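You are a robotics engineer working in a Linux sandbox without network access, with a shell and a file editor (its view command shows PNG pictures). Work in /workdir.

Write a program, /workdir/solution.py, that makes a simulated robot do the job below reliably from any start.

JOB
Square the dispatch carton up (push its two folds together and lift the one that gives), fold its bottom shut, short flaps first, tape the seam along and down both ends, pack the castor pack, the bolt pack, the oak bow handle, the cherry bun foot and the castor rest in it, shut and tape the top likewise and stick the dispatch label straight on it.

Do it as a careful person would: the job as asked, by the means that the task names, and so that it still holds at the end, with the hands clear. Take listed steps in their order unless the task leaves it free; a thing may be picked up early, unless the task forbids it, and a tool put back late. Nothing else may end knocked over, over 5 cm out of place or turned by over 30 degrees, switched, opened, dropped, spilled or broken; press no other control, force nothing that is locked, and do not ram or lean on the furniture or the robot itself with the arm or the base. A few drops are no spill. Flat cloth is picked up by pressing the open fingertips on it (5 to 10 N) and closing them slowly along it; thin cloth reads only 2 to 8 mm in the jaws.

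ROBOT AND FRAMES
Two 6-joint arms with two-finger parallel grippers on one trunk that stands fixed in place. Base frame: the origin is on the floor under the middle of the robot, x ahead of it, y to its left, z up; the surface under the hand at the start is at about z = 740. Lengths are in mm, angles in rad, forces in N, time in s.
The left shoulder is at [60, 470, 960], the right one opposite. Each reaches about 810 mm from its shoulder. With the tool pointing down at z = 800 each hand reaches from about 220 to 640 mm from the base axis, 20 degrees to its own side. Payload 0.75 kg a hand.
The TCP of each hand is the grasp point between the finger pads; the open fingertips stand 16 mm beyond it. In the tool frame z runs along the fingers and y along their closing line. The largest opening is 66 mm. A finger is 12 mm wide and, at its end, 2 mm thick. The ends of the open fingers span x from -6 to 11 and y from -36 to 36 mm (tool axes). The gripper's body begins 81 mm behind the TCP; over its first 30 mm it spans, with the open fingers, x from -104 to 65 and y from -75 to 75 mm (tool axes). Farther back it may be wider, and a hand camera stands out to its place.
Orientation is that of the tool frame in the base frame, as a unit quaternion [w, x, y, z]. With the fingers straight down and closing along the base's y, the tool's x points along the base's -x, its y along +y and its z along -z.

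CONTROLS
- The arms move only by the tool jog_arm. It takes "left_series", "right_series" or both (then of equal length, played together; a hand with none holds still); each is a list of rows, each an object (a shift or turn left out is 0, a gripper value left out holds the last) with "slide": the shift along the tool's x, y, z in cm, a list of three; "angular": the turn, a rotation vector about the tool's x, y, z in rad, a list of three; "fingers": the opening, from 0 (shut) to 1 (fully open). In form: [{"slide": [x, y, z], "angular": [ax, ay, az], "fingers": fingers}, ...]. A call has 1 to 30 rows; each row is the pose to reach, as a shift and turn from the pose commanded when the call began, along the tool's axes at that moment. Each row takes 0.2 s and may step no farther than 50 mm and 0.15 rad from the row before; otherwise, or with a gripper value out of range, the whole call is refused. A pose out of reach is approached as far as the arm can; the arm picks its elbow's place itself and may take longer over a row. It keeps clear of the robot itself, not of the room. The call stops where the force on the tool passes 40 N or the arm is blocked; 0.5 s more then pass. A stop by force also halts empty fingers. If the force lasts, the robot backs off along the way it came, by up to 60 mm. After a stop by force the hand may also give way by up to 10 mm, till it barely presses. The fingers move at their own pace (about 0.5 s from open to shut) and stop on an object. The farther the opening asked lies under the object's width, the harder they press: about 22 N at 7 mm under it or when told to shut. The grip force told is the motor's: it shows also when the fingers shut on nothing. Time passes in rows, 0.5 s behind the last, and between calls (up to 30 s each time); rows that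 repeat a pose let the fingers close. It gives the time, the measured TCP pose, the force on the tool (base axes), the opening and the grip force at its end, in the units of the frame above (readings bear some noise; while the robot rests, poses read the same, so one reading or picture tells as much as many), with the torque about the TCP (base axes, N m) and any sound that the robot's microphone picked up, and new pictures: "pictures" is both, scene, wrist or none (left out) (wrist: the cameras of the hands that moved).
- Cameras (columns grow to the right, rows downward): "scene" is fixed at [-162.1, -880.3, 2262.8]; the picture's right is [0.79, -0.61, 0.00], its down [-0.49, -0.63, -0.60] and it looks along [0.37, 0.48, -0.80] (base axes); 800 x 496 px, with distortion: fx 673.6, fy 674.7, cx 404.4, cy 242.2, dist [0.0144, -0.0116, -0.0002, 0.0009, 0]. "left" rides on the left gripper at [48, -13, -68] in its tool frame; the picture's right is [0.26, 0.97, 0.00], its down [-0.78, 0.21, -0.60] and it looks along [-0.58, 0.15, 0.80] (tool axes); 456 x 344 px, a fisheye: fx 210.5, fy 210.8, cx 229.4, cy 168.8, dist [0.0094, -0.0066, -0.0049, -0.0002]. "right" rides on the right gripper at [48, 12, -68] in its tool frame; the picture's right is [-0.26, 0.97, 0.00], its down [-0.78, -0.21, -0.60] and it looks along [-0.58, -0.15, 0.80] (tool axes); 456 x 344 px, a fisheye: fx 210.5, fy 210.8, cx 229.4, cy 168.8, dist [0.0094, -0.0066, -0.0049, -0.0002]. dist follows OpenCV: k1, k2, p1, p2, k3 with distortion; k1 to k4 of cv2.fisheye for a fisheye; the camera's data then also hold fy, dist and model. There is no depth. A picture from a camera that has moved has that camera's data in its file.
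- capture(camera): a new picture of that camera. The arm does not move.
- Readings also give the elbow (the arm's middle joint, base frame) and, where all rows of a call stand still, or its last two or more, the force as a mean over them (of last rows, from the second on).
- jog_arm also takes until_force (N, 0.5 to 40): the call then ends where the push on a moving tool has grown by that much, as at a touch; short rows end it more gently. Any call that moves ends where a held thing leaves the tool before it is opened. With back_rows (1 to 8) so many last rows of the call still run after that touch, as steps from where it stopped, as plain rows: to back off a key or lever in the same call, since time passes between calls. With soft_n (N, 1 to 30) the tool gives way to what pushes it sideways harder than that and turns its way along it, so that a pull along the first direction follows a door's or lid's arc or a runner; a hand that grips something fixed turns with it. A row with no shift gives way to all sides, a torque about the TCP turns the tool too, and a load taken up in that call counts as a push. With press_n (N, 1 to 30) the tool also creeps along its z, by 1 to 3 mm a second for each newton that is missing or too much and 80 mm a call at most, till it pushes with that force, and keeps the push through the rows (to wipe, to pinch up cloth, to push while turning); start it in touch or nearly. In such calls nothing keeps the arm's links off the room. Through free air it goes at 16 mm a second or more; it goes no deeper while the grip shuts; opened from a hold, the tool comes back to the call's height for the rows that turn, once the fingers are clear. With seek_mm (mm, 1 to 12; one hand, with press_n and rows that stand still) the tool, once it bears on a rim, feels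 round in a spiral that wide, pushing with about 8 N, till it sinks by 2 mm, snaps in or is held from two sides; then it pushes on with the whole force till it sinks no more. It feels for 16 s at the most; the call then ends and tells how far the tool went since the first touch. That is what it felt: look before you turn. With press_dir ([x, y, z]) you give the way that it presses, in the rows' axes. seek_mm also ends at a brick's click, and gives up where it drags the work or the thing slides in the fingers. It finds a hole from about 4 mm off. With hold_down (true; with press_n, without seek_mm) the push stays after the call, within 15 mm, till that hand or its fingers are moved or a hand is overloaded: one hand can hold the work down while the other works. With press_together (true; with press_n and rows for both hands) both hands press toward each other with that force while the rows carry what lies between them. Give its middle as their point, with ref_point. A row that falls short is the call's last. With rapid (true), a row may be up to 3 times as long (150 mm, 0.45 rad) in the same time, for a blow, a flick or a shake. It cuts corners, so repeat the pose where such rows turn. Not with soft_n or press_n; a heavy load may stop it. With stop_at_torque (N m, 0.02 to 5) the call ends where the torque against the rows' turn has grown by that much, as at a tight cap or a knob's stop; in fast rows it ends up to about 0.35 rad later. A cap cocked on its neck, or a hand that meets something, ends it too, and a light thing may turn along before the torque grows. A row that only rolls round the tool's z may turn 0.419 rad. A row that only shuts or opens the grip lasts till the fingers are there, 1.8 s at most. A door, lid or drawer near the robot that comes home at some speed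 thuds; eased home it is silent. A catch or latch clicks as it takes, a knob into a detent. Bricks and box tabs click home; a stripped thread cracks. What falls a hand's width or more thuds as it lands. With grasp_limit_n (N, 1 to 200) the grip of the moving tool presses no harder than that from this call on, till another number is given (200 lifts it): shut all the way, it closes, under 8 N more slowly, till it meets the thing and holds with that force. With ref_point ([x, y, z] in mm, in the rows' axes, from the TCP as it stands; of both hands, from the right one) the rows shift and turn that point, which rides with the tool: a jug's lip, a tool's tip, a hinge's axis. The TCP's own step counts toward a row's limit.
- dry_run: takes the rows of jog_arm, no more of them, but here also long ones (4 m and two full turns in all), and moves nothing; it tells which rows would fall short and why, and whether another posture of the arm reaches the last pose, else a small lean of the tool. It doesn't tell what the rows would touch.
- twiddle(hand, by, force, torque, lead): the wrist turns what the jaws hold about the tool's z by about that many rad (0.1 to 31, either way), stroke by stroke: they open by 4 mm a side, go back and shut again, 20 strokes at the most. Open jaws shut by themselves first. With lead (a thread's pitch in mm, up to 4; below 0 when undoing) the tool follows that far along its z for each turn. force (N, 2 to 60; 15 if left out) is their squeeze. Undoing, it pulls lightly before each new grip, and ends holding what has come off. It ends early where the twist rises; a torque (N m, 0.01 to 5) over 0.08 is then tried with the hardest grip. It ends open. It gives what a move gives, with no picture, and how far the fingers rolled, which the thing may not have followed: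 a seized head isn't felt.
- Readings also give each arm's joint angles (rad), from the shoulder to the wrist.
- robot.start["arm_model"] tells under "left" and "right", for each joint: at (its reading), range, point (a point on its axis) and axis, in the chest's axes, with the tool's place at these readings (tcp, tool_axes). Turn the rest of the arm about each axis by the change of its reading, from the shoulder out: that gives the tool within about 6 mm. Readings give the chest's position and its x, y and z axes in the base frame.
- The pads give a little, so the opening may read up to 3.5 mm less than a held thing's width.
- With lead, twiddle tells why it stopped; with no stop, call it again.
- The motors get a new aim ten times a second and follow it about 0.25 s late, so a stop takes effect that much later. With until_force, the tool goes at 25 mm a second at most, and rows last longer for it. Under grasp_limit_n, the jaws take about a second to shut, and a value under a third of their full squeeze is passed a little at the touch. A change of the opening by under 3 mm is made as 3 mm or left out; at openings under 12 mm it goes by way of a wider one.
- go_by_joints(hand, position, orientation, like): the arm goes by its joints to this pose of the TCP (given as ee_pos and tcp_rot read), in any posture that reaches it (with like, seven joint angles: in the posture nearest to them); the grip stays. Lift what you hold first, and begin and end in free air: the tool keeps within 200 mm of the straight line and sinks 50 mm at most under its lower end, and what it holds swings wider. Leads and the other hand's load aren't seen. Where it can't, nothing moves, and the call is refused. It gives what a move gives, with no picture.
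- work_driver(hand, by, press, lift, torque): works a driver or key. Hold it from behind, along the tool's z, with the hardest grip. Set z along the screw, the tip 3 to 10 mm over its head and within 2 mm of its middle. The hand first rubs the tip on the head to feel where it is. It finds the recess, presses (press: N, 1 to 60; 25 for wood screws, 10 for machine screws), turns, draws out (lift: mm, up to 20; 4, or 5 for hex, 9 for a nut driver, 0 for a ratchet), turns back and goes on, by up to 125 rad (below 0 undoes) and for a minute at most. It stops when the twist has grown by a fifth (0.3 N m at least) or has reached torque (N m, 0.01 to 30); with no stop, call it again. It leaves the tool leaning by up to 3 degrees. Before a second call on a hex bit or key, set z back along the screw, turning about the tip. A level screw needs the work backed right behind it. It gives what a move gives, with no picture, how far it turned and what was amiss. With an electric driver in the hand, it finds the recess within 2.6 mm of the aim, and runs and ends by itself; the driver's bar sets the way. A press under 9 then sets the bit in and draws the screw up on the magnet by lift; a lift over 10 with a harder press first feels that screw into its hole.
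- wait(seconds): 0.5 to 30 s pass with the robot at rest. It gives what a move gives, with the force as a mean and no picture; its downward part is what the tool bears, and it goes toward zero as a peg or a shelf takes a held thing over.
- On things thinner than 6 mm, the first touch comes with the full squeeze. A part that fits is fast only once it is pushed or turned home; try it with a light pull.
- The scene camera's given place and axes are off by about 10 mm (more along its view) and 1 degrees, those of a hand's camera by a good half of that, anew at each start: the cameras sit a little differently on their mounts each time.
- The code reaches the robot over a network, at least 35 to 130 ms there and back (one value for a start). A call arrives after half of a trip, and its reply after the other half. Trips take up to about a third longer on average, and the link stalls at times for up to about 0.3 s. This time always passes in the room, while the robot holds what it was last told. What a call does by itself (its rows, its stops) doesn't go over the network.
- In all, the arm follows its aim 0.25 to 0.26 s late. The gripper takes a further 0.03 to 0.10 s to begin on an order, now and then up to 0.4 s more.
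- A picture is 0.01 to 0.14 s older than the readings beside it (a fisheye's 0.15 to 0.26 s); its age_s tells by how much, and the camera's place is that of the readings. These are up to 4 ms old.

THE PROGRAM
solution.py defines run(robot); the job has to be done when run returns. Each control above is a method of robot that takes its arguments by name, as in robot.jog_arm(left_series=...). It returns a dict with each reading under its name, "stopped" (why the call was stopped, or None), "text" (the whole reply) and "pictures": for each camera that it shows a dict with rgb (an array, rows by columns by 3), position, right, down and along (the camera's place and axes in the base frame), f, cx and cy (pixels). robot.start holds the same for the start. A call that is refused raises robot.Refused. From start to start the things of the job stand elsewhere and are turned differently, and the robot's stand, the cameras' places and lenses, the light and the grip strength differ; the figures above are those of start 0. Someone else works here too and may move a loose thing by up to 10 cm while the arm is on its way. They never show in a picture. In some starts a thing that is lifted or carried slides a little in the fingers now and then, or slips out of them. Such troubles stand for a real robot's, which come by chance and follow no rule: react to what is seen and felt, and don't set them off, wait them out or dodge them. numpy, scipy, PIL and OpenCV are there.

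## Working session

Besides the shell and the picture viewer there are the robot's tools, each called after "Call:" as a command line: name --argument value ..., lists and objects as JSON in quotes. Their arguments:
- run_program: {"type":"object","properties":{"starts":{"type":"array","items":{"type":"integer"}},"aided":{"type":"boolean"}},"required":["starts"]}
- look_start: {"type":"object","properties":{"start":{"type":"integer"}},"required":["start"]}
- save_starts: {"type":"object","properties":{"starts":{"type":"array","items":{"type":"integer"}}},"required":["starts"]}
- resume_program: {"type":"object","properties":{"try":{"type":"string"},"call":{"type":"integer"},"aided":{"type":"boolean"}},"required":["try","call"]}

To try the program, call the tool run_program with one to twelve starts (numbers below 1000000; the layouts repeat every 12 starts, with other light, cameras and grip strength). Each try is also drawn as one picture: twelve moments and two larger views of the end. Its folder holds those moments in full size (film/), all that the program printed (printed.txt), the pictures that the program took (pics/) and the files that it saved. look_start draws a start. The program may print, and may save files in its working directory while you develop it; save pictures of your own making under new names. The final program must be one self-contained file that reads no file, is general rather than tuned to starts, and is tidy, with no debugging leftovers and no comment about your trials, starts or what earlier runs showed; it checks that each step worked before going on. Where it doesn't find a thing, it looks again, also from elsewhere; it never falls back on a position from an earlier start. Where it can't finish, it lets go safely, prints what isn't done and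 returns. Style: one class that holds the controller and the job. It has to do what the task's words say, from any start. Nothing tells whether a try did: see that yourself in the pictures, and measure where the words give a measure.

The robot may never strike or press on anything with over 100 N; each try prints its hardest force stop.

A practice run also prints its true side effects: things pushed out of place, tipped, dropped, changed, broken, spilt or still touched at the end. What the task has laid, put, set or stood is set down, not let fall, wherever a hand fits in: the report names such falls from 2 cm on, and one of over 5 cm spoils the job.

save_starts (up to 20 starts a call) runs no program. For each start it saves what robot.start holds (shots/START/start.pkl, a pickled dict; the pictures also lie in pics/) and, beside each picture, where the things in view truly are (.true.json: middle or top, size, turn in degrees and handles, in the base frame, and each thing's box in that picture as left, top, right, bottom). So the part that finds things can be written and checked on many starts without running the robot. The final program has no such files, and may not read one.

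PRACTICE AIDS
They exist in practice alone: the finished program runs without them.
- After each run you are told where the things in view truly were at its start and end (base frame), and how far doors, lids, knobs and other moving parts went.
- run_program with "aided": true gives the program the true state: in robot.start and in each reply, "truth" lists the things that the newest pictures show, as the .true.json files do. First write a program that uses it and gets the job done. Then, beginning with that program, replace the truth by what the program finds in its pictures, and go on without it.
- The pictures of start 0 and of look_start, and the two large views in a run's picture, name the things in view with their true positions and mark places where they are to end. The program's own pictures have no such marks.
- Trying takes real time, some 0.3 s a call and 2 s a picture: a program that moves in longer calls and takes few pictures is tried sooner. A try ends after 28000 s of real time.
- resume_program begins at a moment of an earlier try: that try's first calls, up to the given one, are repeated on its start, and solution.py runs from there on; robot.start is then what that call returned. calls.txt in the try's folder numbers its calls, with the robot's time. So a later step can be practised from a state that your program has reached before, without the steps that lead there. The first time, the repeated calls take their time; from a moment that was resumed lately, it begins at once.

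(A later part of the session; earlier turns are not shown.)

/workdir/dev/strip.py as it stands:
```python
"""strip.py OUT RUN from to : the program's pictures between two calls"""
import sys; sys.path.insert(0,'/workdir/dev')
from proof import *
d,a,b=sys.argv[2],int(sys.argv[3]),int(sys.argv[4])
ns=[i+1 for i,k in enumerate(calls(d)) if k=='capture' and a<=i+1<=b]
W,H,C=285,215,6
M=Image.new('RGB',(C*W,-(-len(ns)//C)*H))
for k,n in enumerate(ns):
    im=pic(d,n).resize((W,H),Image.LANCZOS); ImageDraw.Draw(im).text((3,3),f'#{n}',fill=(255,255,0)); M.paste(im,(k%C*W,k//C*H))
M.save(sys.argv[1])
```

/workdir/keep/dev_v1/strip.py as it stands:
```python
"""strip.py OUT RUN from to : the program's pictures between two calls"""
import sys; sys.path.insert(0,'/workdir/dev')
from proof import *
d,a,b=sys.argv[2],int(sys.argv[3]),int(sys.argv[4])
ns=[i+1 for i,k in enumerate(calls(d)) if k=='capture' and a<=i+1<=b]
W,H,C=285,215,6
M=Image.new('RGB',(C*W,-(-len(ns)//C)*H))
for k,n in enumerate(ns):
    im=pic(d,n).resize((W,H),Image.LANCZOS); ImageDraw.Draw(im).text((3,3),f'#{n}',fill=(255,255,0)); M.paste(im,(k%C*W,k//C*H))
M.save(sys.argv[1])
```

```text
truly, at the start (base frame, mm): dispatch carton middle [491.0, 16.0, 742.0], turned -111.0 degrees; castor pack middle [646.0, 286.0, 757.0], turned -155.0 degrees; dispatch carton inside top [449.0, 32.0, 828.0], turned -111.0 degrees; bolt pack middle [469.0, 292.0, 755.0], turned 47.0 degrees; oak bow handle middle [533.0, 409.0, 755.0], turned 169.0 degrees; cherry bun foot middle [372.0, 220.0, 759.0], turned -95.0 degrees; castor rest middle [377.0, 318.0, 749.0], turned 26.0 degrees; dispatch label middle [580.0, -527.0, 815.0], turned -94.0 degrees; dispatch carton back bottom flap middle [342.0, -108.0, 752.0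], turned to 0.0 degrees (shut 90.0, open 0.0); dispatch carton left bottom flap middle [420.0, 81.0, 749.0], turned to 0.0 degrees (shut 90.0, open 0.0); dispatch carton front bottom flap middle [403.0, 50.0, 742.0], turned to 0.0 degrees (shut 90.0, open 0.0); dispatch carton back wall middle [429.0, -142.0, 752.0], turned to 178.0 degrees (shut 90.0, open 0.0); dispatch carton left wall middle [503.0, 49.0, 749.0], turned to 2.0 degrees (shut 90.0, open 0.0); dispatch carton back top flap middle [517.0, -176.0, 752.0], turned to 0.0 degrees (shut 90.0, open 0.0); dispatch carton left top flap middle [587.0, 16.0, 749.0], turned to 0.0 degrees (shut 90.0, open 0.0); dispatch carton front top flap middle [578.0, -18.0, 742.0], turned to 0.0 degrees (shut 90.0, open 0.0)
truly, at the end (base frame, mm): dispatch carton middle [471.0, 7.0, 792.0], turned -45.0 degrees; dispatch label middle [377.0, -83.0, 845.0], turned 45.0 degrees; dispatch carton back top flap middle [377.0, -83.0, 843.0], turned to 90.2 degrees (shut 90.0, open 0.0); dispatch carton front top flap middle [441.0, -24.0, 843.0], turned to 90.2 degrees (shut 90.0, open 0.0); dispatch carton left top flap middle [353.0, 2.0, 839.0], turned to 89.9 degrees (shut 90.0, open 0.0); dispatch carton right top flap middle [465.0, -109.0, 839.0], turned to 89.9 degrees (shut 90.0, open 0.0); dispatch carton back wall middle [346.0, -114.0, 792.0], turned to 89.2 degrees (shut 90.0, open 0.0); dispatch carton left wall middle [323.0, 33.0, 792.0], turned to 90.8 degrees (shut 90.0, open 0.0); dispatch carton right wall middle [495.0, -140.0, 792.0], turned to 90.8 degrees (shut 90.0, open 0.0); red tape gun middle [558.0, -368.0, 769.0], turned -5.0 degrees
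truly, parts that move: dispatch carton back bottom flap turns from 90 (shut) to 0 (open) degrees: 0 at the start, -1.5 to 90.5 on the way, 90 at the end; dispatch carton left bottom flap turns from 90 (shut) to 0 (open) degrees: 0 at the start, 0 to 148.1 on the way, 89.7 at the end; dispatch carton front bottom flap turns from 90 (shut) to 0 (open) degrees: 0 at the start, -1.4 to 90.5 on the way, 90 at the end; dispatch carton back wall turns from 90 (shut) to 0 (open) degrees: 178 at the start, 45 to 178 on the way, 89.2 at the end; dispatch carton left wall turns from 90 (shut) to 0 (open) degrees: 2 at the start, 2 to 135 on the way, 90.8 at the end; dispatch carton back top flap turns from 90 (shut) to 0 (open) degrees: 0 at the start, -1.5 to 90.3 on the way, 90.2 at the end; dispatch carton left top flap turns from 90 (shut) to 0 (open) degrees: 0 at the start, 0 to 147.1 on the way, 89.9 at the end; dispatch carton front top flap turns from 90 (shut) to 0 (open) degrees: 0 at the start, -0.2 to 90.3 on the way, 90.2 at the end
The carton is packed, taped and labelled.

start 112: the program ran to its end; ended at 856 s after 442 calls; force stops 0; side effects: none; picture: runs/111_start112/film.png
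truly, at the start (base frame, mm): dispatch carton middle [408.0, 36.0, 742.0], turned -96.0 degrees; castor pack middle [517.0, 269.0, 757.0], turned 110.0 degrees; dispatch carton inside top [363.0, 40.0, 828.0], turned -96.0 degrees; bolt pack middle [626.0, 336.0, 755.0], turned -111.0 degrees; oak bow handle middle [408.0, 375.0, 755.0], turned 41.0 degrees; cherry bun foot middle [358.0, 230.0, 759.0], turned 155.0 degrees; castor rest middle [265.0, 303.0, 749.0], turned -136.0 degrees; dispatch label middle [411.0, -520.0, 815.0], turned -85.0 degrees; dispatch carton back bottom flap middle [297.0, -123.0, 752.0], turned to 0.0 degrees (shut 90.0, open 0.0); dispatch carton front bottom flap middle [314.0, 46.0, 742.0], turned to 0.0 degrees (shut 90.0, open 0.0); dispatch carton left bottom flap middle [322.0, 80.0, 749.0], turned to 0.0 degrees (shut 90.0, open 0.0); dispatch carton back wall middle [390.0, -133.0, 752.0], turned to 178.0 degrees (shut 90.0, open 0.0); dispatch carton left wall middle [411.0, 71.0, 749.0], turned to 2.0 degrees (shut 90.0, open 0.0); dispatch carton left top flap middle [501.0, 61.0, 749.0], turned to 0.0 degrees (shut 90.0, open 0.0); dispatch carton back top flap middle [483.0, -143.0, 752.0], turned to 0.0 degrees (shut 90.0, open 0.0); dispatch carton front top flap middle [501.0, 26.0, 742.0], turned to 0.0 degrees (shut 90.0, open 0.0)
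truly, at the end (base frame, mm): dispatch carton middle [479.0, 18.0, 792.0], turned -46.0 degrees; dispatch label middle [370.0, -53.0, 845.0], turned -133.0 degrees; dispatch carton back top flap middle [385.0, -72.0, 843.0], turned to 90.2 degrees (shut 90.0, open 0.0); dispatch carton left top flap middle [361.0, 15.0, 839.0], turned to 90.0 degrees (shut 90.0, open 0.0); dispatch carton right top flap middle [471.0, -98.0, 839.0], turned to 90.0 degrees (shut 90.0, open 0.0); dispatch carton front top flap middle [447.0, -12.0, 843.0], turned to 90.3 degrees (shut 90.0, open 0.0); dispatch carton left wall middle [331.0, 46.0, 792.0], turned to 89.9 degrees (shut 90.0, open 0.0); dispatch carton back wall middle [354.0, -102.0, 792.0], turned to 90.1 degrees (shut 90.0, open 0.0); dispatch carton right wall middle [501.0, -130.0, 792.0], turned to 89.9 degrees (shut 90.0, open 0.0); red tape gun middle [423.0, -349.0, 769.0], turned -3.0 degrees; leaflet middle [737.0, -101.0, 873.0], turned -89.0 degrees
truly, parts that move: dispatch carton back bottom flap turns from 90 (shut) to 0 (open) degrees: 0 at the start, -1.5 to 90.3 on the way, 90 at the end; dispatch carton front bottom flap turns from 90 (shut) to 0 (open) degrees: 0 at the start, -1.4 to 90.3 on the way, 90 at the end; dispatch carton left bottom flap turns from 90 (shut) to 0 (open) degrees: 0 at the start, 0 to 147.6 on the way, 89.7 at the end; dispatch carton back wall turns from 90 (shut) to 0 (open) degrees: 178 at the start, 45 to 178 on the way, 90.1 at the end; dispatch carton left wall turns from 90 (shut) to 0 (open) degrees: 2 at the start, 2 to 135 on the way, 89.9 at the end; dispatch carton left top flap turns from 90 (shut) to 0 (open) degrees: 0 at the start, 0 to 147.1 on the way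, 90 at the end; dispatch carton back top flap turns from 90 (shut) to 0 (open) degrees: 0 at the start, -2.4 to 90.3 on the way, 90.2 at the end; dispatch carton front top flap turns from 90 (shut) to 0 (open) degrees: 0 at the start, 0 to 90.3 on the way, 90.3 at the end
Setback at 766 s: the label is not in the fingers.
Setback at 807 s: the label is not in the fingers.
Setback at 845 s: the label is not in the fingers.
Not done: stopped because the label is not in the fingers; still to do: label it.

start 113: the program ran to its end; ended at 773 s after 390 calls; force stops 0; side effects: none; picture: runs/111_start113/film.png
truly, at the start (base frame, mm): dispatch carton middle [445.0, 53.0, 742.0], turned -93.0 degrees; castor pack middle [416.0, 231.0, 757.0], turned 28.0 degrees; dispatch carton inside top [401.0, 54.0, 828.0], turned -93.0 degrees; bolt pack middle [571.0, 262.0, 755.0], turned 15.0 degrees; oak bow handle middle [515.0, 415.0, 755.0], turned -36.0 degrees; cherry bun foot middle [646.0, 376.0, 759.0], turned -87.0 degrees; castor rest middle [375.0, 312.0, 749.0], turned -89.0 degrees; dispatch label middle [629.0, -521.0, 815.0], turned -92.0 degrees; dispatch carton back bottom flap middle [344.0, -113.0, 752.0], turned to 0.0 degrees (shut 90.0, open 0.0); dispatch carton left wall middle [447.0, 88.0, 749.0], turned to 2.0 degrees (shut 90.0, open 0.0); dispatch carton left bottom flap middle [357.0, 92.0, 749.0], turned to 0.0 degrees (shut 90.0, open 0.0); dispatch carton front bottom flap middle [352.0, 57.0, 742.0], turned to 0.0 degrees (shut 90.0, open 0.0); dispatch carton back wall middle [438.0, -117.0, 752.0], turned to 178.0 degrees (shut 90.0, open 0.0); dispatch carton left top flap middle [537.0, 84.0, 749.0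], turned to 0.0 degrees (shut 90.0, open 0.0); dispatch carton front top flap middle [539.0, 48.0, 742.0], turned to 0.0 degrees (shut 90.0, open 0.0); dispatch carton back top flap middle [532.0, -121.0, 752.0], turned to 0.0 degrees (shut 90.0, open 0.0)
truly, at the end (base frame, mm): dispatch carton middle [472.0, 14.0, 792.0], turned -45.0 degrees; dispatch label middle [382.0, -81.0, 845.0], turned 45.0 degrees; dispatch carton back top flap middle [380.0, -79.0, 843.0], turned to 90.2 degrees (shut 90.0, open 0.0); dispatch carton front top flap middle [441.0, -16.0, 843.0], turned to 90.2 degrees (shut 90.0, open 0.0); dispatch carton left top flap middle [355.0, 8.0, 839.0], turned to 89.9 degrees (shut 90.0, open 0.0); dispatch carton right top flap middle [466.0, -103.0, 839.0], turned to 89.9 degrees (shut 90.0, open 0.0); dispatch carton back wall middle [349.0, -109.0, 792.0], turned to 90.3 degrees (shut 90.0, open 0.0); dispatch carton left wall middle [324.0, 39.0, 792.0], turned to 89.7 degrees (shut 90.0, open 0.0); dispatch carton right wall middle [496.0, -134.0, 792.0], turned to 89.7 degrees (shut 90.0, open 0.0); red tape gun middle [501.0, -306.0, 769.0], turned 3.0 degrees; leaflet middle [801.0, 67.0, 873.0], turned -98.0 degrees
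truly, parts that move: dispatch carton back bottom flap turns from 90 (shut) to 0 (open) degrees: 0 at the start, -1.5 to 90.3 on the way, 90 at the end; dispatch carton left wall turns from 90 (shut) to 0 (open) degrees: 2 at the start, 2 to 135 on the way, 89.7 at the end; dispatch carton left bottom flap turns from 90 (shut) to 0 (open) degrees: 0 at the start, 0 to 147.9 on the way, 89.7 at the end; dispatch carton front bottom flap turns from 90 (shut) to 0 (open) degrees: 0 at the start, -1.4 to 90.3 on the way, 90 at the end; dispatch carton back wall turns from 90 (shut) to 0 (open) degrees: 178 at the start, 45 to 178 on the way, 90.3 at the end; dispatch carton left top flap turns from 90 (shut) to 0 (open) degrees: 0 at the start, 0 to 147.1 on the way, 89.9 at the end; dispatch carton front top flap turns from 90 (shut) to 0 (open) degrees: 0 at the start, 0 to 90.3 on the way, 90.2 at the end; dispatch carton back top flap turns from 90 (shut) to 0 (open) degrees: 0 at the start, -1.5 to 90.3 on the way, 90.2 at the end
The carton is packed, taped and labelled.

start 114: the program ran to its end; ended at 818 s after 414 calls; force stops 0; side effects: none; picture: runs/111_start114/film.png
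truly, at the start (base frame, mm): castor pack middle [709.0, 243.0, 757.0], turned -111.0 degrees; dispatch carton inside top [445.0, 40.0, 828.0], turned -90.0 degrees; bolt pack middle [554.0, 308.0, 755.0], turned 55.0 degrees; oak bow handle middle [440.0, 267.0, 755.0], turned -149.0 degrees; cherry bun foot middle [407.0, 397.0, 759.0], turned -148.0 degrees; castor rest middle [327.0, 278.0, 749.0], turned -41.0 degrees; dispatch label middle [575.0, -490.0, 815.0], turned -90.0 degrees; dispatch carton back bottom flap middle [396.0, -130.0, 752.0], turned to 0.0 degrees (shut 90.0, open 0.0); dispatch carton front bottom flap middle [396.0, 40.0, 742.0], turned to 0.0 degrees (shut 90.0, open 0.0); dispatch carton left bottom flap middle [400.0, 75.0, 749.0], turned to 0.0 degrees (shut 90.0, open 0.0); dispatch carton right bottom flap middle [400.0, -165.0, 745.0], turned to -0.0 degrees (shut 90.0, open 0.0); dispatch carton back wall middle [490.0, -130.0, 752.0], turned to 178.0 degrees (shut 90.0, open 0.0); dispatch carton left wall middle [490.0, 75.0, 749.0], turned to 2.0 degrees (shut 90.0, open 0.0); dispatch carton right wall middle [490.0, -165.0, 745.0], turned to 2.0 degrees (shut 90.0, open 0.0); dispatch carton back top flap middle [584.0, -130.0, 752.0], turned to 0.0 degrees (shut 90.0, open 0.0); dispatch carton front top flap middle [584.0, 40.0, 742.0], turned to 0.0 degrees (shut 90.0, open 0.0)
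truly, at the end (base frame, mm): dispatch carton middle [473.0, 8.0, 792.0], turned -46.0 degrees; dispatch label middle [378.0, -80.0, 845.0], turned 45.0 degrees; dispatch carton back top flap middle [383.0, -86.0, 843.0], turned to 90.2 degrees (shut 90.0, open 0.0); dispatch carton front top flap middle [442.0, -22.0, 843.0], turned to 90.2 degrees (shut 90.0, open 0.0); dispatch carton left top flap middle [359.0, 4.0, 839.0], turned to 89.9 degrees (shut 90.0, open 0.0); dispatch carton right top flap middle [466.0, -111.0, 839.0], turned to 89.9 degrees (shut 90.0, open 0.0); dispatch carton back wall middle [351.0, -115.0, 792.0], turned to 91.8 degrees (shut 90.0, open 0.0); dispatch carton left wall middle [328.0, 34.0, 792.0], turned to 88.2 degrees (shut 90.0, open 0.0); dispatch carton right wall middle [497.0, -142.0, 792.0], turned to 88.2 degrees (shut 90.0, open 0.0); red tape gun middle [489.0, -349.0, 769.0], turned 1.0 degrees; label feeder middle [601.0, -490.0, 777.0], turned -90.0 degrees
truly, parts that move: dispatch carton back bottom flap turns from 90 (shut) to 0 (open) degrees: 0 at the start, 0 to 90.3 on the way, 90 at the end; dispatch carton front bottom flap turns from 90 (shut) to 0 (open) degrees: 0 at the start, -0.1 to 90.3 on the way, 90 at the end; dispatch carton left bottom flap turns from 90 (shut) to 0 (open) degrees: 0 at the start, 0 to 146.9 on the way, 89.7 at the end; dispatch carton right bottom flap turns from 90 (shut) to 0 (open) degrees: -0 at the start, -0 to 147 on the way, 89.7 at the end; dispatch carton back wall turns from 90 (shut) to 0 (open) degrees: 178 at the start, 45 to 178 on the way, 91.8 at the end; dispatch carton left wall turns from 90 (shut) to 0 (open) degrees: 2 at the start, 2 to 135 on the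 way, 88.2 at the end; dispatch carton right wall turns from 90 (shut) to 0 (open) degrees: 2 at the start, 2 to 135 on the way, 88.2 at the end; dispatch carton back top flap turns from 90 (shut) to 0 (open) degrees: 0 at the start, -1.6 to 90.3 on the way, 90.2 at the end
The carton is packed, taped and labelled.

start 115: the program ran to its end; ended at 589 s after 310 calls; force stops 1, the hardest at 40 N; side effects: none; picture: runs/111_start115/film.png
truly, at the start (base frame, mm): dispatch carton middle [386.0, 64.0, 742.0], turned -89.0 degrees; castor pack middle [464.0, 357.0, 757.0], turned 163.0 degrees; dispatch carton inside top [342.0, 64.0, 828.0], turned -89.0 degrees; bolt pack middle [363.0, 249.0, 755.0], turned 115.0 degrees; oak bow handle middle [298.0, 413.0, 755.0], turned -171.0 degrees; cherry bun foot middle [489.0, 244.0, 759.0], turned -170.0 degrees; castor rest middle [571.0, 243.0, 749.0], turned 67.0 degrees; dispatch label middle [606.0, -395.0, 815.0], turned -95.0 degrees; dispatch carton back bottom flap middle [295.0, -107.0, 752.0], turned to 0.0 degrees (shut 90.0, open 0.0); dispatch carton right bottom flap middle [299.0, -142.0, 745.0], turned to -0.0 degrees (shut 90.0, open 0.0); dispatch carton back wall middle [389.0, -105.0, 752.0], turned to 178.0 degrees (shut 90.0, open 0.0); dispatch carton front bottom flap middle [292.0, 63.0, 742.0], turned to 0.0 degrees (shut 90.0, open 0.0); dispatch carton left bottom flap middle [296.0, 98.0, 749.0], turned to 0.0 degrees (shut 90.0, open 0.0); dispatch carton right wall middle [389.0, -141.0, 745.0], turned to 2.0 degrees (shut 90.0, open 0.0); dispatch carton left wall middle [386.0, 100.0, 749.0], turned to 2.0 degrees (shut 90.0, open 0.0); dispatch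 carton back top flap middle [482.0, -104.0, 752.0], turned to 0.0 degrees (shut 90.0, open 0.0)
truly, at the end (base frame, mm): dispatch carton middle [486.0, -7.0, 792.0], turned -90.0 degrees; castor pack middle [462.0, -8.0, 764.0], turned 90.0 degrees; dispatch carton inside top [399.0, -7.0, 748.0], turned -90.0 degrees; bolt pack middle [414.0, -18.0, 761.0], turned 88.0 degrees; oak bow handle middle [366.0, 290.0, 748.0], turned 136.0 degrees; cherry bun foot middle [489.0, 244.0, 759.0], turned -170.0 degrees; castor rest middle [571.0, 243.0, 749.0], turned 67.0 degrees; dispatch label middle [606.0, -395.0, 815.0], turned -95.0 degrees; dispatch carton right top flap middle [400.0, -131.0, 882.0], turned to 0.0 degrees (shut 90.0, open 0.0); dispatch carton left top flap middle [399.0, 113.0, 882.0], turned to -0.0 degrees (shut 90.0, open 0.0); dispatch carton back top flap middle [311.0, -10.0, 886.0], turned to -1.5 degrees (shut 90.0, open 0.0); dispatch carton front top flap middle [485.0, -7.0, 886.0], turned to 1.2 degrees (shut 90.0, open 0.0); dispatch carton right wall middle [399.0, -131.0, 792.0], turned to 89.0 degrees (shut 90.0, open 0.0); dispatch carton left wall middle [399.0, 113.0, 792.0], turned to 89.0 degrees (shut 90.0, open 0.0); dispatch carton back wall middle [312.0, -10.0, 792.0], turned to 91.0 degrees (shut 90.0, open 0.0); dispatch carton right bottom flap middle [399.0, -87.0, 746.0], turned to 89.9 degrees (shut 90.0, open 0.0)
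truly, parts that move: dispatch carton back bottom flap turns from 90 (shut) to 0 (open) degrees: 0 at the start, 0 to 90.3 on the way, 90.1 at the end; dispatch carton right bottom flap turns from 90 (shut) to 0 (open) degrees: -0 at the start, -0 to 147.7 on the way, 89.9 at the end; dispatch carton back wall turns from 90 (shut) to 0 (open) degrees: 178 at the start, 45 to 178 on the way, 91 at the end; dispatch carton front bottom flap turns from 90 (shut) to 0 (open) degrees: 0 at the start, -0.2 to 90.3 on the way, 90.1 at the end; dispatch carton left bottom flap turns from 90 (shut) to 0 (open) degrees: 0 at the start, 0 to 148.1 on the way, 89.9 at the end; dispatch carton right wall turns from 90 (shut) to 0 (open) degrees: 2 at the start, 2 to 135 on the way, 89 at the end; dispatch carton left wall turns from 90 (shut) to 0 (open) degrees: 2 at the start, 2 to 135 on the way, 89 at the end; dispatch carton back top flap turns from 90 (shut) to 0 (open) degrees: 0 at the start, -1.5 to 5.7 on the way, -1.5 at the end
Setback at 314 s: a move ended early: stopped in row 2 (right hand): the force on the tool passed its limit at 40 N (the readings are from after the stop); the commanded pose is now the measured one.
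Setback at 467 s: a move ended early: stopped in row 8 (left hand): the held thing left the tool; the commanded pose is now the measured one.
Setback at 485 s: the oak bow handle is not where it was.
Setback at 505 s: the oak bow handle is not where it was.
Setback at 533 s: the oak bow handle is not where it was.
Setback at 554 s: the oak bow handle is not where it was.
Setback at 574 s: the oak bow handle is not where it was.
Not done: stopped because the oak bow handle could not be packed; still to do: pack it, fold its top shut, tape the top, label it.

start 116: the program ran to its end; ended at 887 s after 459 calls; force stops 0; side effects: none; picture: runs/111_start116/film.png
truly, at the start (base frame, mm): dispatch carton middle [440.0, 41.0, 742.0], turned -77.0 degrees; castor pack middle [655.0, 288.0, 757.0], turned 87.0 degrees; dispatch carton inside top [396.0, 31.0, 828.0], turned -77.0 degrees; bolt pack middle [538.0, 231.0, 755.0], turned -165.0 degrees; oak bow handle middle [416.0, 266.0, 755.0], turned 16.0 degrees; cherry bun foot middle [507.0, 446.0, 759.0], turned 22.0 degrees; castor rest middle [401.0, 347.0, 749.0], turned -48.0 degrees; dispatch label middle [547.0, -513.0, 815.0], turned -88.0 degrees; dispatch carton front bottom flap middle [348.0, 20.0, 742.0], turned to 0.0 degrees (shut 90.0, open 0.0); dispatch carton back bottom flap middle [387.0, -146.0, 752.0], turned to 0.0 degrees (shut 90.0, open 0.0); dispatch carton left bottom flap middle [344.0, 55.0, 749.0], turned to 0.0 degrees (shut 90.0, open 0.0); dispatch carton back wall middle [478.0, -124.0, 752.0], turned to 178.0 degrees (shut 90.0, open 0.0); dispatch carton left wall middle [432.0, 75.0, 749.0], turned to 2.0 degrees (shut 90.0, open 0.0);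 dispatch carton front top flap middle [531.0, 62.0, 742.0], turned to 0.0 degrees (shut 90.0, open 0.0); dispatch carton back top flap middle [569.0, -103.0, 752.0], turned to 0.0 degrees (shut 90.0, open 0.0); dispatch carton left top flap middle [520.0, 96.0, 749.0], turned to 0.0 degrees (shut 90.0, open 0.0)
truly, at the end (base frame, mm): dispatch carton middle [464.0, 15.0, 792.0], turned -45.0 degrees; dispatch label middle [369.0, -76.0, 845.0], turned 45.0 degrees; dispatch carton back top flap middle [374.0, -80.0, 843.0], turned to 90.2 degrees (shut 90.0, open 0.0); dispatch carton front top flap middle [434.0, -16.0, 843.0], turned to 90.2 degrees (shut 90.0, open 0.0); dispatch carton left top flap middle [349.0, 9.0, 839.0], turned to 89.9 degrees (shut 90.0, open 0.0); dispatch carton right top flap middle [459.0, -104.0, 839.0], turned to 89.9 degrees (shut 90.0, open 0.0); dispatch carton back wall middle [343.0, -110.0, 792.0], turned to 91.2 degrees (shut 90.0, open 0.0); dispatch carton left wall middle [318.0, 39.0, 792.0], turned to 88.8 degrees (shut 90.0, open 0.0); dispatch carton right wall middle [490.0, -134.0, 792.0], turned to 88.8 degrees (shut 90.0, open 0.0); red tape gun middle [555.0, -337.0, 769.0], turned -2.0 degrees; label feeder middle [573.0, -512.0, 777.0], turned -88.0 degrees
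truly, parts that move: dispatch carton front bottom flap turns from 90 (shut) to 0 (open) degrees: 0 at the start, -0.2 to 90.3 on the way, 90 at the end; dispatch carton back bottom flap turns from 90 (shut) to 0 (open) degrees: 0 at the start, 0 to 90.3 on the way, 90 at the end; dispatch carton left bottom flap turns from 90 (shut) to 0 (open) degrees: 0 at the start, 0 to 147.5 on the way, 89.7 at the end; dispatch carton back wall turns from 90 (shut) to 0 (open) degrees: 178 at the start, 45 to 178 on the way, 91.2 at the end; dispatch carton left wall turns from 90 (shut) to 0 (open) degrees: 2 at the start, 2 to 135 on the way, 88.8 at the end; dispatch carton front top flap turns from 90 (shut) to 0 (open) degrees: 0 at the start, 0 to 90.3 on the way, 90.2 at the end; dispatch carton back top flap turns from 90 (shut) to 0 (open) degrees: 0 at the start, -2 to 90.3 on the way, 90.2 at the end; dispatch carton left top flap turns from 90 (shut) to 0 (open) degrees: 0 at the start, 0 to 147.1 on the way, 89.9 at the end
Setback at 395 s: a move ended early: stopped in row 4 (left hand): the held thing left the tool; the commanded pose is now the measured one.
Setback at 490 s: the oak bow handle was not gripped properly.
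Setback at 687 s: a move ended early: stopped in row 9 (right hand): the held thing left the tool; the commanded pose is now the measured one.
The carton is packed, taped and labelled.

start 117: the program ran to its end; ended at 800 s after 407 calls; force stops 0; side effects: none; picture: runs/111_start117/film.png
truly, at the start (base frame, mm): dispatch carton middle [488.0, 71.0, 742.0], turned -92.0 degrees; castor pack middle [703.0, 250.0, 757.0], turned 24.0 degrees; dispatch carton inside top [444.0, 72.0, 828.0], turned -92.0 degrees; bolt pack middle [426.0, 306.0, 755.0], turned 176.0 degrees; oak bow handle middle [503.0, 432.0, 755.0], turned -30.0 degrees; cherry bun foot middle [686.0, 160.0, 759.0], turned 110.0 degrees; castor rest middle [582.0, 293.0, 749.0], turned 8.0 degrees; dispatch label middle [739.0, -459.0, 815.0], turned -74.0 degrees; dispatch carton back bottom flap middle [389.0, -96.0, 752.0], turned to 0.0 degrees (shut 90.0, open 0.0); dispatch carton right bottom flap middle [392.0, -132.0, 745.0], turned to -0.0 degrees (shut 90.0, open 0.0); dispatch carton back wall middle [483.0, -99.0, 752.0], turned to 178.0 degrees (shut 90.0, open 0.0); dispatch carton right wall middle [482.0, -134.0, 745.0], turned to 2.0 degrees (shut 90.0, open 0.0); dispatch carton front bottom flap middle [395.0, 74.0, 742.0], turned to 0.0 degrees (shut 90.0, open 0.0); dispatch carton left bottom flap middle [400.0, 108.0, 749.0], turned to 0.0 degrees (shut 90.0, open 0.0); dispatch carton back top flap middle [577.0, -102.0, 752.0], turned to 0.0 degrees (shut 90.0, open 0.0); dispatch carton right top flap middle [572.0, -137.0, 745.0], turned to -0.0 degrees (shut 90.0, open 0.0)
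truly, at the end (base frame, mm): dispatch carton middle [481.0, 12.0, 792.0], turned -46.0 degrees; dispatch label middle [387.0, -82.0, 845.0], turned 45.0 degrees; dispatch carton back top flap middle [390.0, -81.0, 843.0], turned to 90.2 degrees (shut 90.0, open 0.0); dispatch carton left top flap middle [365.0, 7.0, 839.0], turned to 89.9 degrees (shut 90.0, open 0.0); dispatch carton front top flap middle [450.0, -18.0, 843.0], turned to 90.2 degrees (shut 90.0, open 0.0); dispatch carton right top flap middle [474.0, -106.0, 839.0], turned to 89.9 degrees (shut 90.0, open 0.0); dispatch carton back wall middle [359.0, -111.0, 792.0], turned to 91.0 degrees (shut 90.0, open 0.0); dispatch carton left wall middle [335.0, 38.0, 792.0], turned to 89.0 degrees (shut 90.0, open 0.0); dispatch carton right wall middle [505.0, -137.0, 792.0], turned to 89.0 degrees (shut 90.0, open 0.0); red tape gun middle [654.0, -290.0, 769.0], turned -1.0 degrees
truly, parts that move: dispatch carton back bottom flap turns from 90 (shut) to 0 (open) degrees: 0 at the start, -0.4 to 90.3 on the way, 90 at the end; dispatch carton right bottom flap turns from 90 (shut) to 0 (open) degrees: -0 at the start, -0 to 147.1 on the way, 89.7 at the end; dispatch carton back wall turns from 90 (shut) to 0 (open) degrees: 178 at the start, 45 to 178 on the way, 91 at the end; dispatch carton right wall turns from 90 (shut) to 0 (open) degrees: 2 at the start, 2 to 135 on the way, 89 at the end; dispatch carton front bottom flap turns from 90 (shut) to 0 (open) degrees: 0 at the start, -0.5 to 90.3 on the way, 90 at the end; dispatch carton left bottom flap turns from 90 (shut) to 0 (open) degrees: 0 at the start, 0 to 147.6 on the way, 89.7 at the end; dispatch carton back top flap turns from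 90 (shut) to 0 (open) degrees: 0 at the start, -1.5 to 90.3 on the way, 90.2 at the end; dispatch carton right top flap turns from 90 (shut) to 0 (open) degrees: -0 at the start, -0 to 147.4 on the way, 89.9 at the end
The carton is packed, taped and labelled.

start 118: the program ran to its end; ended at 807 s after 396 calls; force stops 0; side effects: none; picture: runs/111_start118/film.png
truly, at the start (base frame, mm): dispatch carton middle [440.0, 40.0, 742.0], turned -90.0 degrees; castor pack middle [640.0, 226.0, 757.0], turned 125.0 degrees; dispatch carton inside top [395.0, 40.0, 828.0], turned -90.0 degrees; bolt pack middle [482.0, 369.0, 755.0], turned -172.0 degrees; oak bow handle middle [429.0, 223.0, 755.0], turned -171.0 degrees; cherry bun foot middle [325.0, 225.0, 759.0], turned -90.0 degrees; castor rest middle [356.0, 353.0, 749.0], turned -173.0 degrees; dispatch label middle [525.0, -490.0, 815.0], turned -90.0 degrees; dispatch carton left wall middle [440.0, 75.0, 749.0], turned to 2.0 degrees (shut 90.0, open 0.0); dispatch carton front bottom flap middle [346.0, 40.0, 742.0], turned to 0.0 degrees (shut 90.0, open 0.0); dispatch carton left bottom flap middle [350.0, 75.0, 749.0], turned to 0.0 degrees (shut 90.0, open 0.0); dispatch carton back bottom flap middle [346.0, -130.0, 752.0], turned to 0.0 degrees (shut 90.0, open 0.0); dispatch carton left top flap middle [530.0, 75.0, 749.0], turned to 0.0 degrees (shut 90.0, open 0.0); dispatch carton right bottom flap middle [350.0, -165.0, 745.0], turned to -0.0 degrees (shut 90.0, open 0.0); dispatch carton back wall middle [440.0, -130.0, 752.0], turned to 178.0 degrees (shut 90.0, open 0.0); dispatch carton front top flap middle [534.0, 40.0, 742.0], turned to 0.0 degrees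 (shut 90.0, open 0.0)
truly, at the end (base frame, mm): dispatch label middle [377.0, -72.0, 845.0], turned 45.0 degrees; dispatch carton back top flap middle [375.0, -73.0, 843.0], turned to 90.1 degrees (shut 90.0, open 0.0); dispatch carton left top flap middle [352.0, 12.0, 839.0], turned to 89.9 degrees (shut 90.0, open 0.0); dispatch carton front top flap middle [440.0, -14.0, 843.0], turned to 90.2 degrees (shut 90.0, open 0.0); dispatch carton right top flap middle [463.0, -99.0, 839.0], turned to 89.9 degrees (shut 90.0, open 0.0); dispatch carton back wall middle [345.0, -103.0, 792.0], turned to 89.0 degrees (shut 90.0, open 0.0); dispatch carton left wall middle [322.0, 43.0, 792.0], turned to 91.0 degrees (shut 90.0, open 0.0); dispatch carton right wall middle [493.0, -130.0, 792.0], turned to 91.0 degrees (shut 90.0, open 0.0); red tape gun middle [444.0, -353.0, 769.0], turned -5.0 degrees; label feeder middle [551.0, -490.0, 777.0], turned -90.0 degrees; leaflet middle [799.0, -50.0, 873.0], turned -90.0 degrees
truly, parts that move: dispatch carton left wall turns from 90 (shut) to 0 (open) degrees: 2 at the start, 2 to 135 on the way, 91 at the end; dispatch carton front bottom flap turns from 90 (shut) to 0 (open) degrees: 0 at the start, -1.5 to 90.4 on the way, 90 at the end; dispatch carton left bottom flap turns from 90 (shut) to 0 (open) degrees: 0 at the start, 0 to 148.1 on the way, 89.7 at the end; dispatch carton back bottom flap turns from 90 (shut) to 0 (open) degrees: 0 at the start, -1.5 to 90.4 on the way, 90 at the end; dispatch carton left top flap turns from 90 (shut) to 0 (open) degrees: 0 at the start, 0 to 147 on the way, 89.9 at the end; dispatch carton right bottom flap turns from 90 (shut) to 0 (open) degrees: -0 at the start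, -0 to 147.4 on the way, 89.7 at the end; dispatch carton back wall turns from 90 (shut) to 0 (open) degrees: 178 at the start, 45 to 178 on the way, 89 at the end; dispatch carton front top flap turns from 90 (shut) to 0 (open) degrees: 0 at the start, 0 to 90.3 on the way, 90.2 at the end
The carton is packed, taped and labelled.

start 119: the program ran to its end; ended at 791 s after 400 calls; force stops 0; side effects: none; picture: runs/111_start119/film.png
truly, at the start (base frame, mm): castor pack middle [683.0, 342.0, 757.0], turned -152.0 degrees; dispatch carton inside top [430.0, 19.0, 828.0], turned -102.0 degrees; bolt pack middle [466.0, 283.0, 755.0], turned -44.0 degrees; oak bow handle middle [673.0, 146.0, 755.0], turned -48.0 degrees; cherry bun foot middle [538.0, 418.0, 759.0], turned 165.0 degrees; castor rest middle [366.0, 281.0, 749.0], turned -48.0 degrees; dispatch label middle [444.0, -547.0, 815.0], turned -63.0 degrees; dispatch carton left bottom flap middle [393.0, 62.0, 749.0], turned to 0.0 degrees (shut 90.0, open 0.0); dispatch carton back bottom flap middle [347.0, -137.0, 752.0], turned to 0.0 degrees (shut 90.0, open 0.0); dispatch carton left wall middle [481.0, 44.0, 749.0], turned to 2.0 degrees (shut 90.0, open 0.0); dispatch carton front bottom flap middle [382.0, 29.0, 742.0], turned to 0.0 degrees (shut 90.0, open 0.0); dispatch carton right bottom flap middle [344.0, -173.0, 745.0], turned to -0.0 degrees (shut 90.0, open 0.0); dispatch carton back wall middle [439.0, -157.0, 752.0], turned to 178.0 degrees (shut 90.0, open 0.0); dispatch carton right wall middle [432.0, -191.0, 745.0], turned to 2.0 degrees (shut 90.0, open 0.0); dispatch carton left top flap middle [569.0, 26.0, 749.0], turned to 0.0 degrees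 (shut 90.0, open 0.0); dispatch carton front top flap middle [566.0, -10.0, 742.0], turned to 0.0 degrees (shut 90.0, open 0.0)
truly, at the end (base frame, mm): dispatch label middle [385.0, -86.0, 845.0], turned 44.0 degrees; dispatch carton back top flap middle [385.0, -83.0, 843.0], turned to 90.2 degrees (shut 90.0, open 0.0); dispatch carton left top flap middle [361.0, 7.0, 839.0], turned to 89.9 degrees (shut 90.0, open 0.0); dispatch carton front top flap middle [444.0, -19.0, 843.0], turned to 90.2 degrees (shut 90.0, open 0.0); dispatch carton right top flap middle [468.0, -108.0, 839.0], turned to 89.9 degrees (shut 90.0, open 0.0); dispatch carton back wall middle [354.0, -113.0, 792.0], turned to 91.9 degrees (shut 90.0, open 0.0); dispatch carton left wall middle [330.0, 37.0, 792.0], turned to 88.1 degrees (shut 90.0, open 0.0); dispatch carton right wall middle [499.0, -139.0, 792.0], turned to 88.1 degrees (shut 90.0, open 0.0); red tape gun middle [539.0, -314.0, 769.0], turned -9.0 degrees; label feeder middle [467.0, -535.0, 777.0], turned -63.0 degrees
truly, parts that move: dispatch carton left bottom flap turns from 90 (shut) to 0 (open) degrees: 0 at the start, 0 to 147.4 on the way, 89.7 at the end; dispatch carton back bottom flap turns from 90 (shut) to 0 (open) degrees: 0 at the start, 0 to 90.3 on the way, 90 at the end; dispatch carton left wall turns from 90 (shut) to 0 (open) degrees: 2 at the start, 2 to 135 on the way, 88.1 at the end; dispatch carton front bottom flap turns from 90 (shut) to 0 (open) degrees: 0 at the start, 0 to 90.3 on the way, 90 at the end; dispatch carton right bottom flap turns from 90 (shut) to 0 (open) degrees: -0 at the start, -0 to 147.5 on the way, 89.7 at the end; dispatch carton back wall turns from 90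 (shut) to 0 (open) degrees: 178 at the start, 45 to 178 on the way, 91.9 at the end; dispatch carton right wall turns from 90 (shut) to 0 (open) degrees: 2 at the start, 2 to 135 on the way, 88.1 at the end; dispatch carton left top flap turns from 90 (shut) to 0 (open) degrees: 0 at the start, 0 to 147.1 on the way, 89.9 at the end
The carton is packed, taped and labelled.
```

```bash
cd /workdir; awk '$2>735' runs/111_start112/calls.txt | tr '\n' ';' | sed 's/ s jog_arm/j/g; s/ s capture/c/g; s/ s go_by_joints/g/g'; python3 dev/strip.py /tmp/s.png runs/111_start112 368 442
```

```text
365 736.2j;366 736.3c;367 736.4c;368 739.4j;369 739.5c;370 742.2j;371 742.4c;372 745.6j;373 747.1j;374 748.3j;375 750.2j;376 754.4j;377 755.5j;378 755.6c;379 762.5j;380 765.7j;381 765.8c;382 768.3j;383 769.2g;384 770.0g;385 776.7j;386 777.8j;387 777.9c;388 778.0c;389 780.9j;390 781.0c;391 782.8j;392 782.9c;393 785.0j;394 785.2c;395 787.1j;396 787.2c;397 789.6j;398 789.7c;399 792.8j;400 794.2j;401 795.5j;402 797.1j;403 801.3j;404 802.4j;405 802.5c;406 807.3j;407 807.4c;408 809.9j;409 810.8g;410 811.7g;411 815.1j;412 815.3c;413 815.4c;414 818.3j;415 818.4c;416 820.2j;417 820.3c;418 822.5j;419 822.6c;420 824.6j;421 824.7c;422 827.0j;423 827.1c;424 830.2j;425 831.7j;426 832.9j;427 834.5j;428 838.8j;429 839.9j;430 840.0c;431 844.8j;432 844.9c;433 847.5j;434 848.4g;435 849.2g;436 850.2j;437 851.1g;438 851.9g;439 853.6j;440 854.6j;441 855.5g;442 856.3g;
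```

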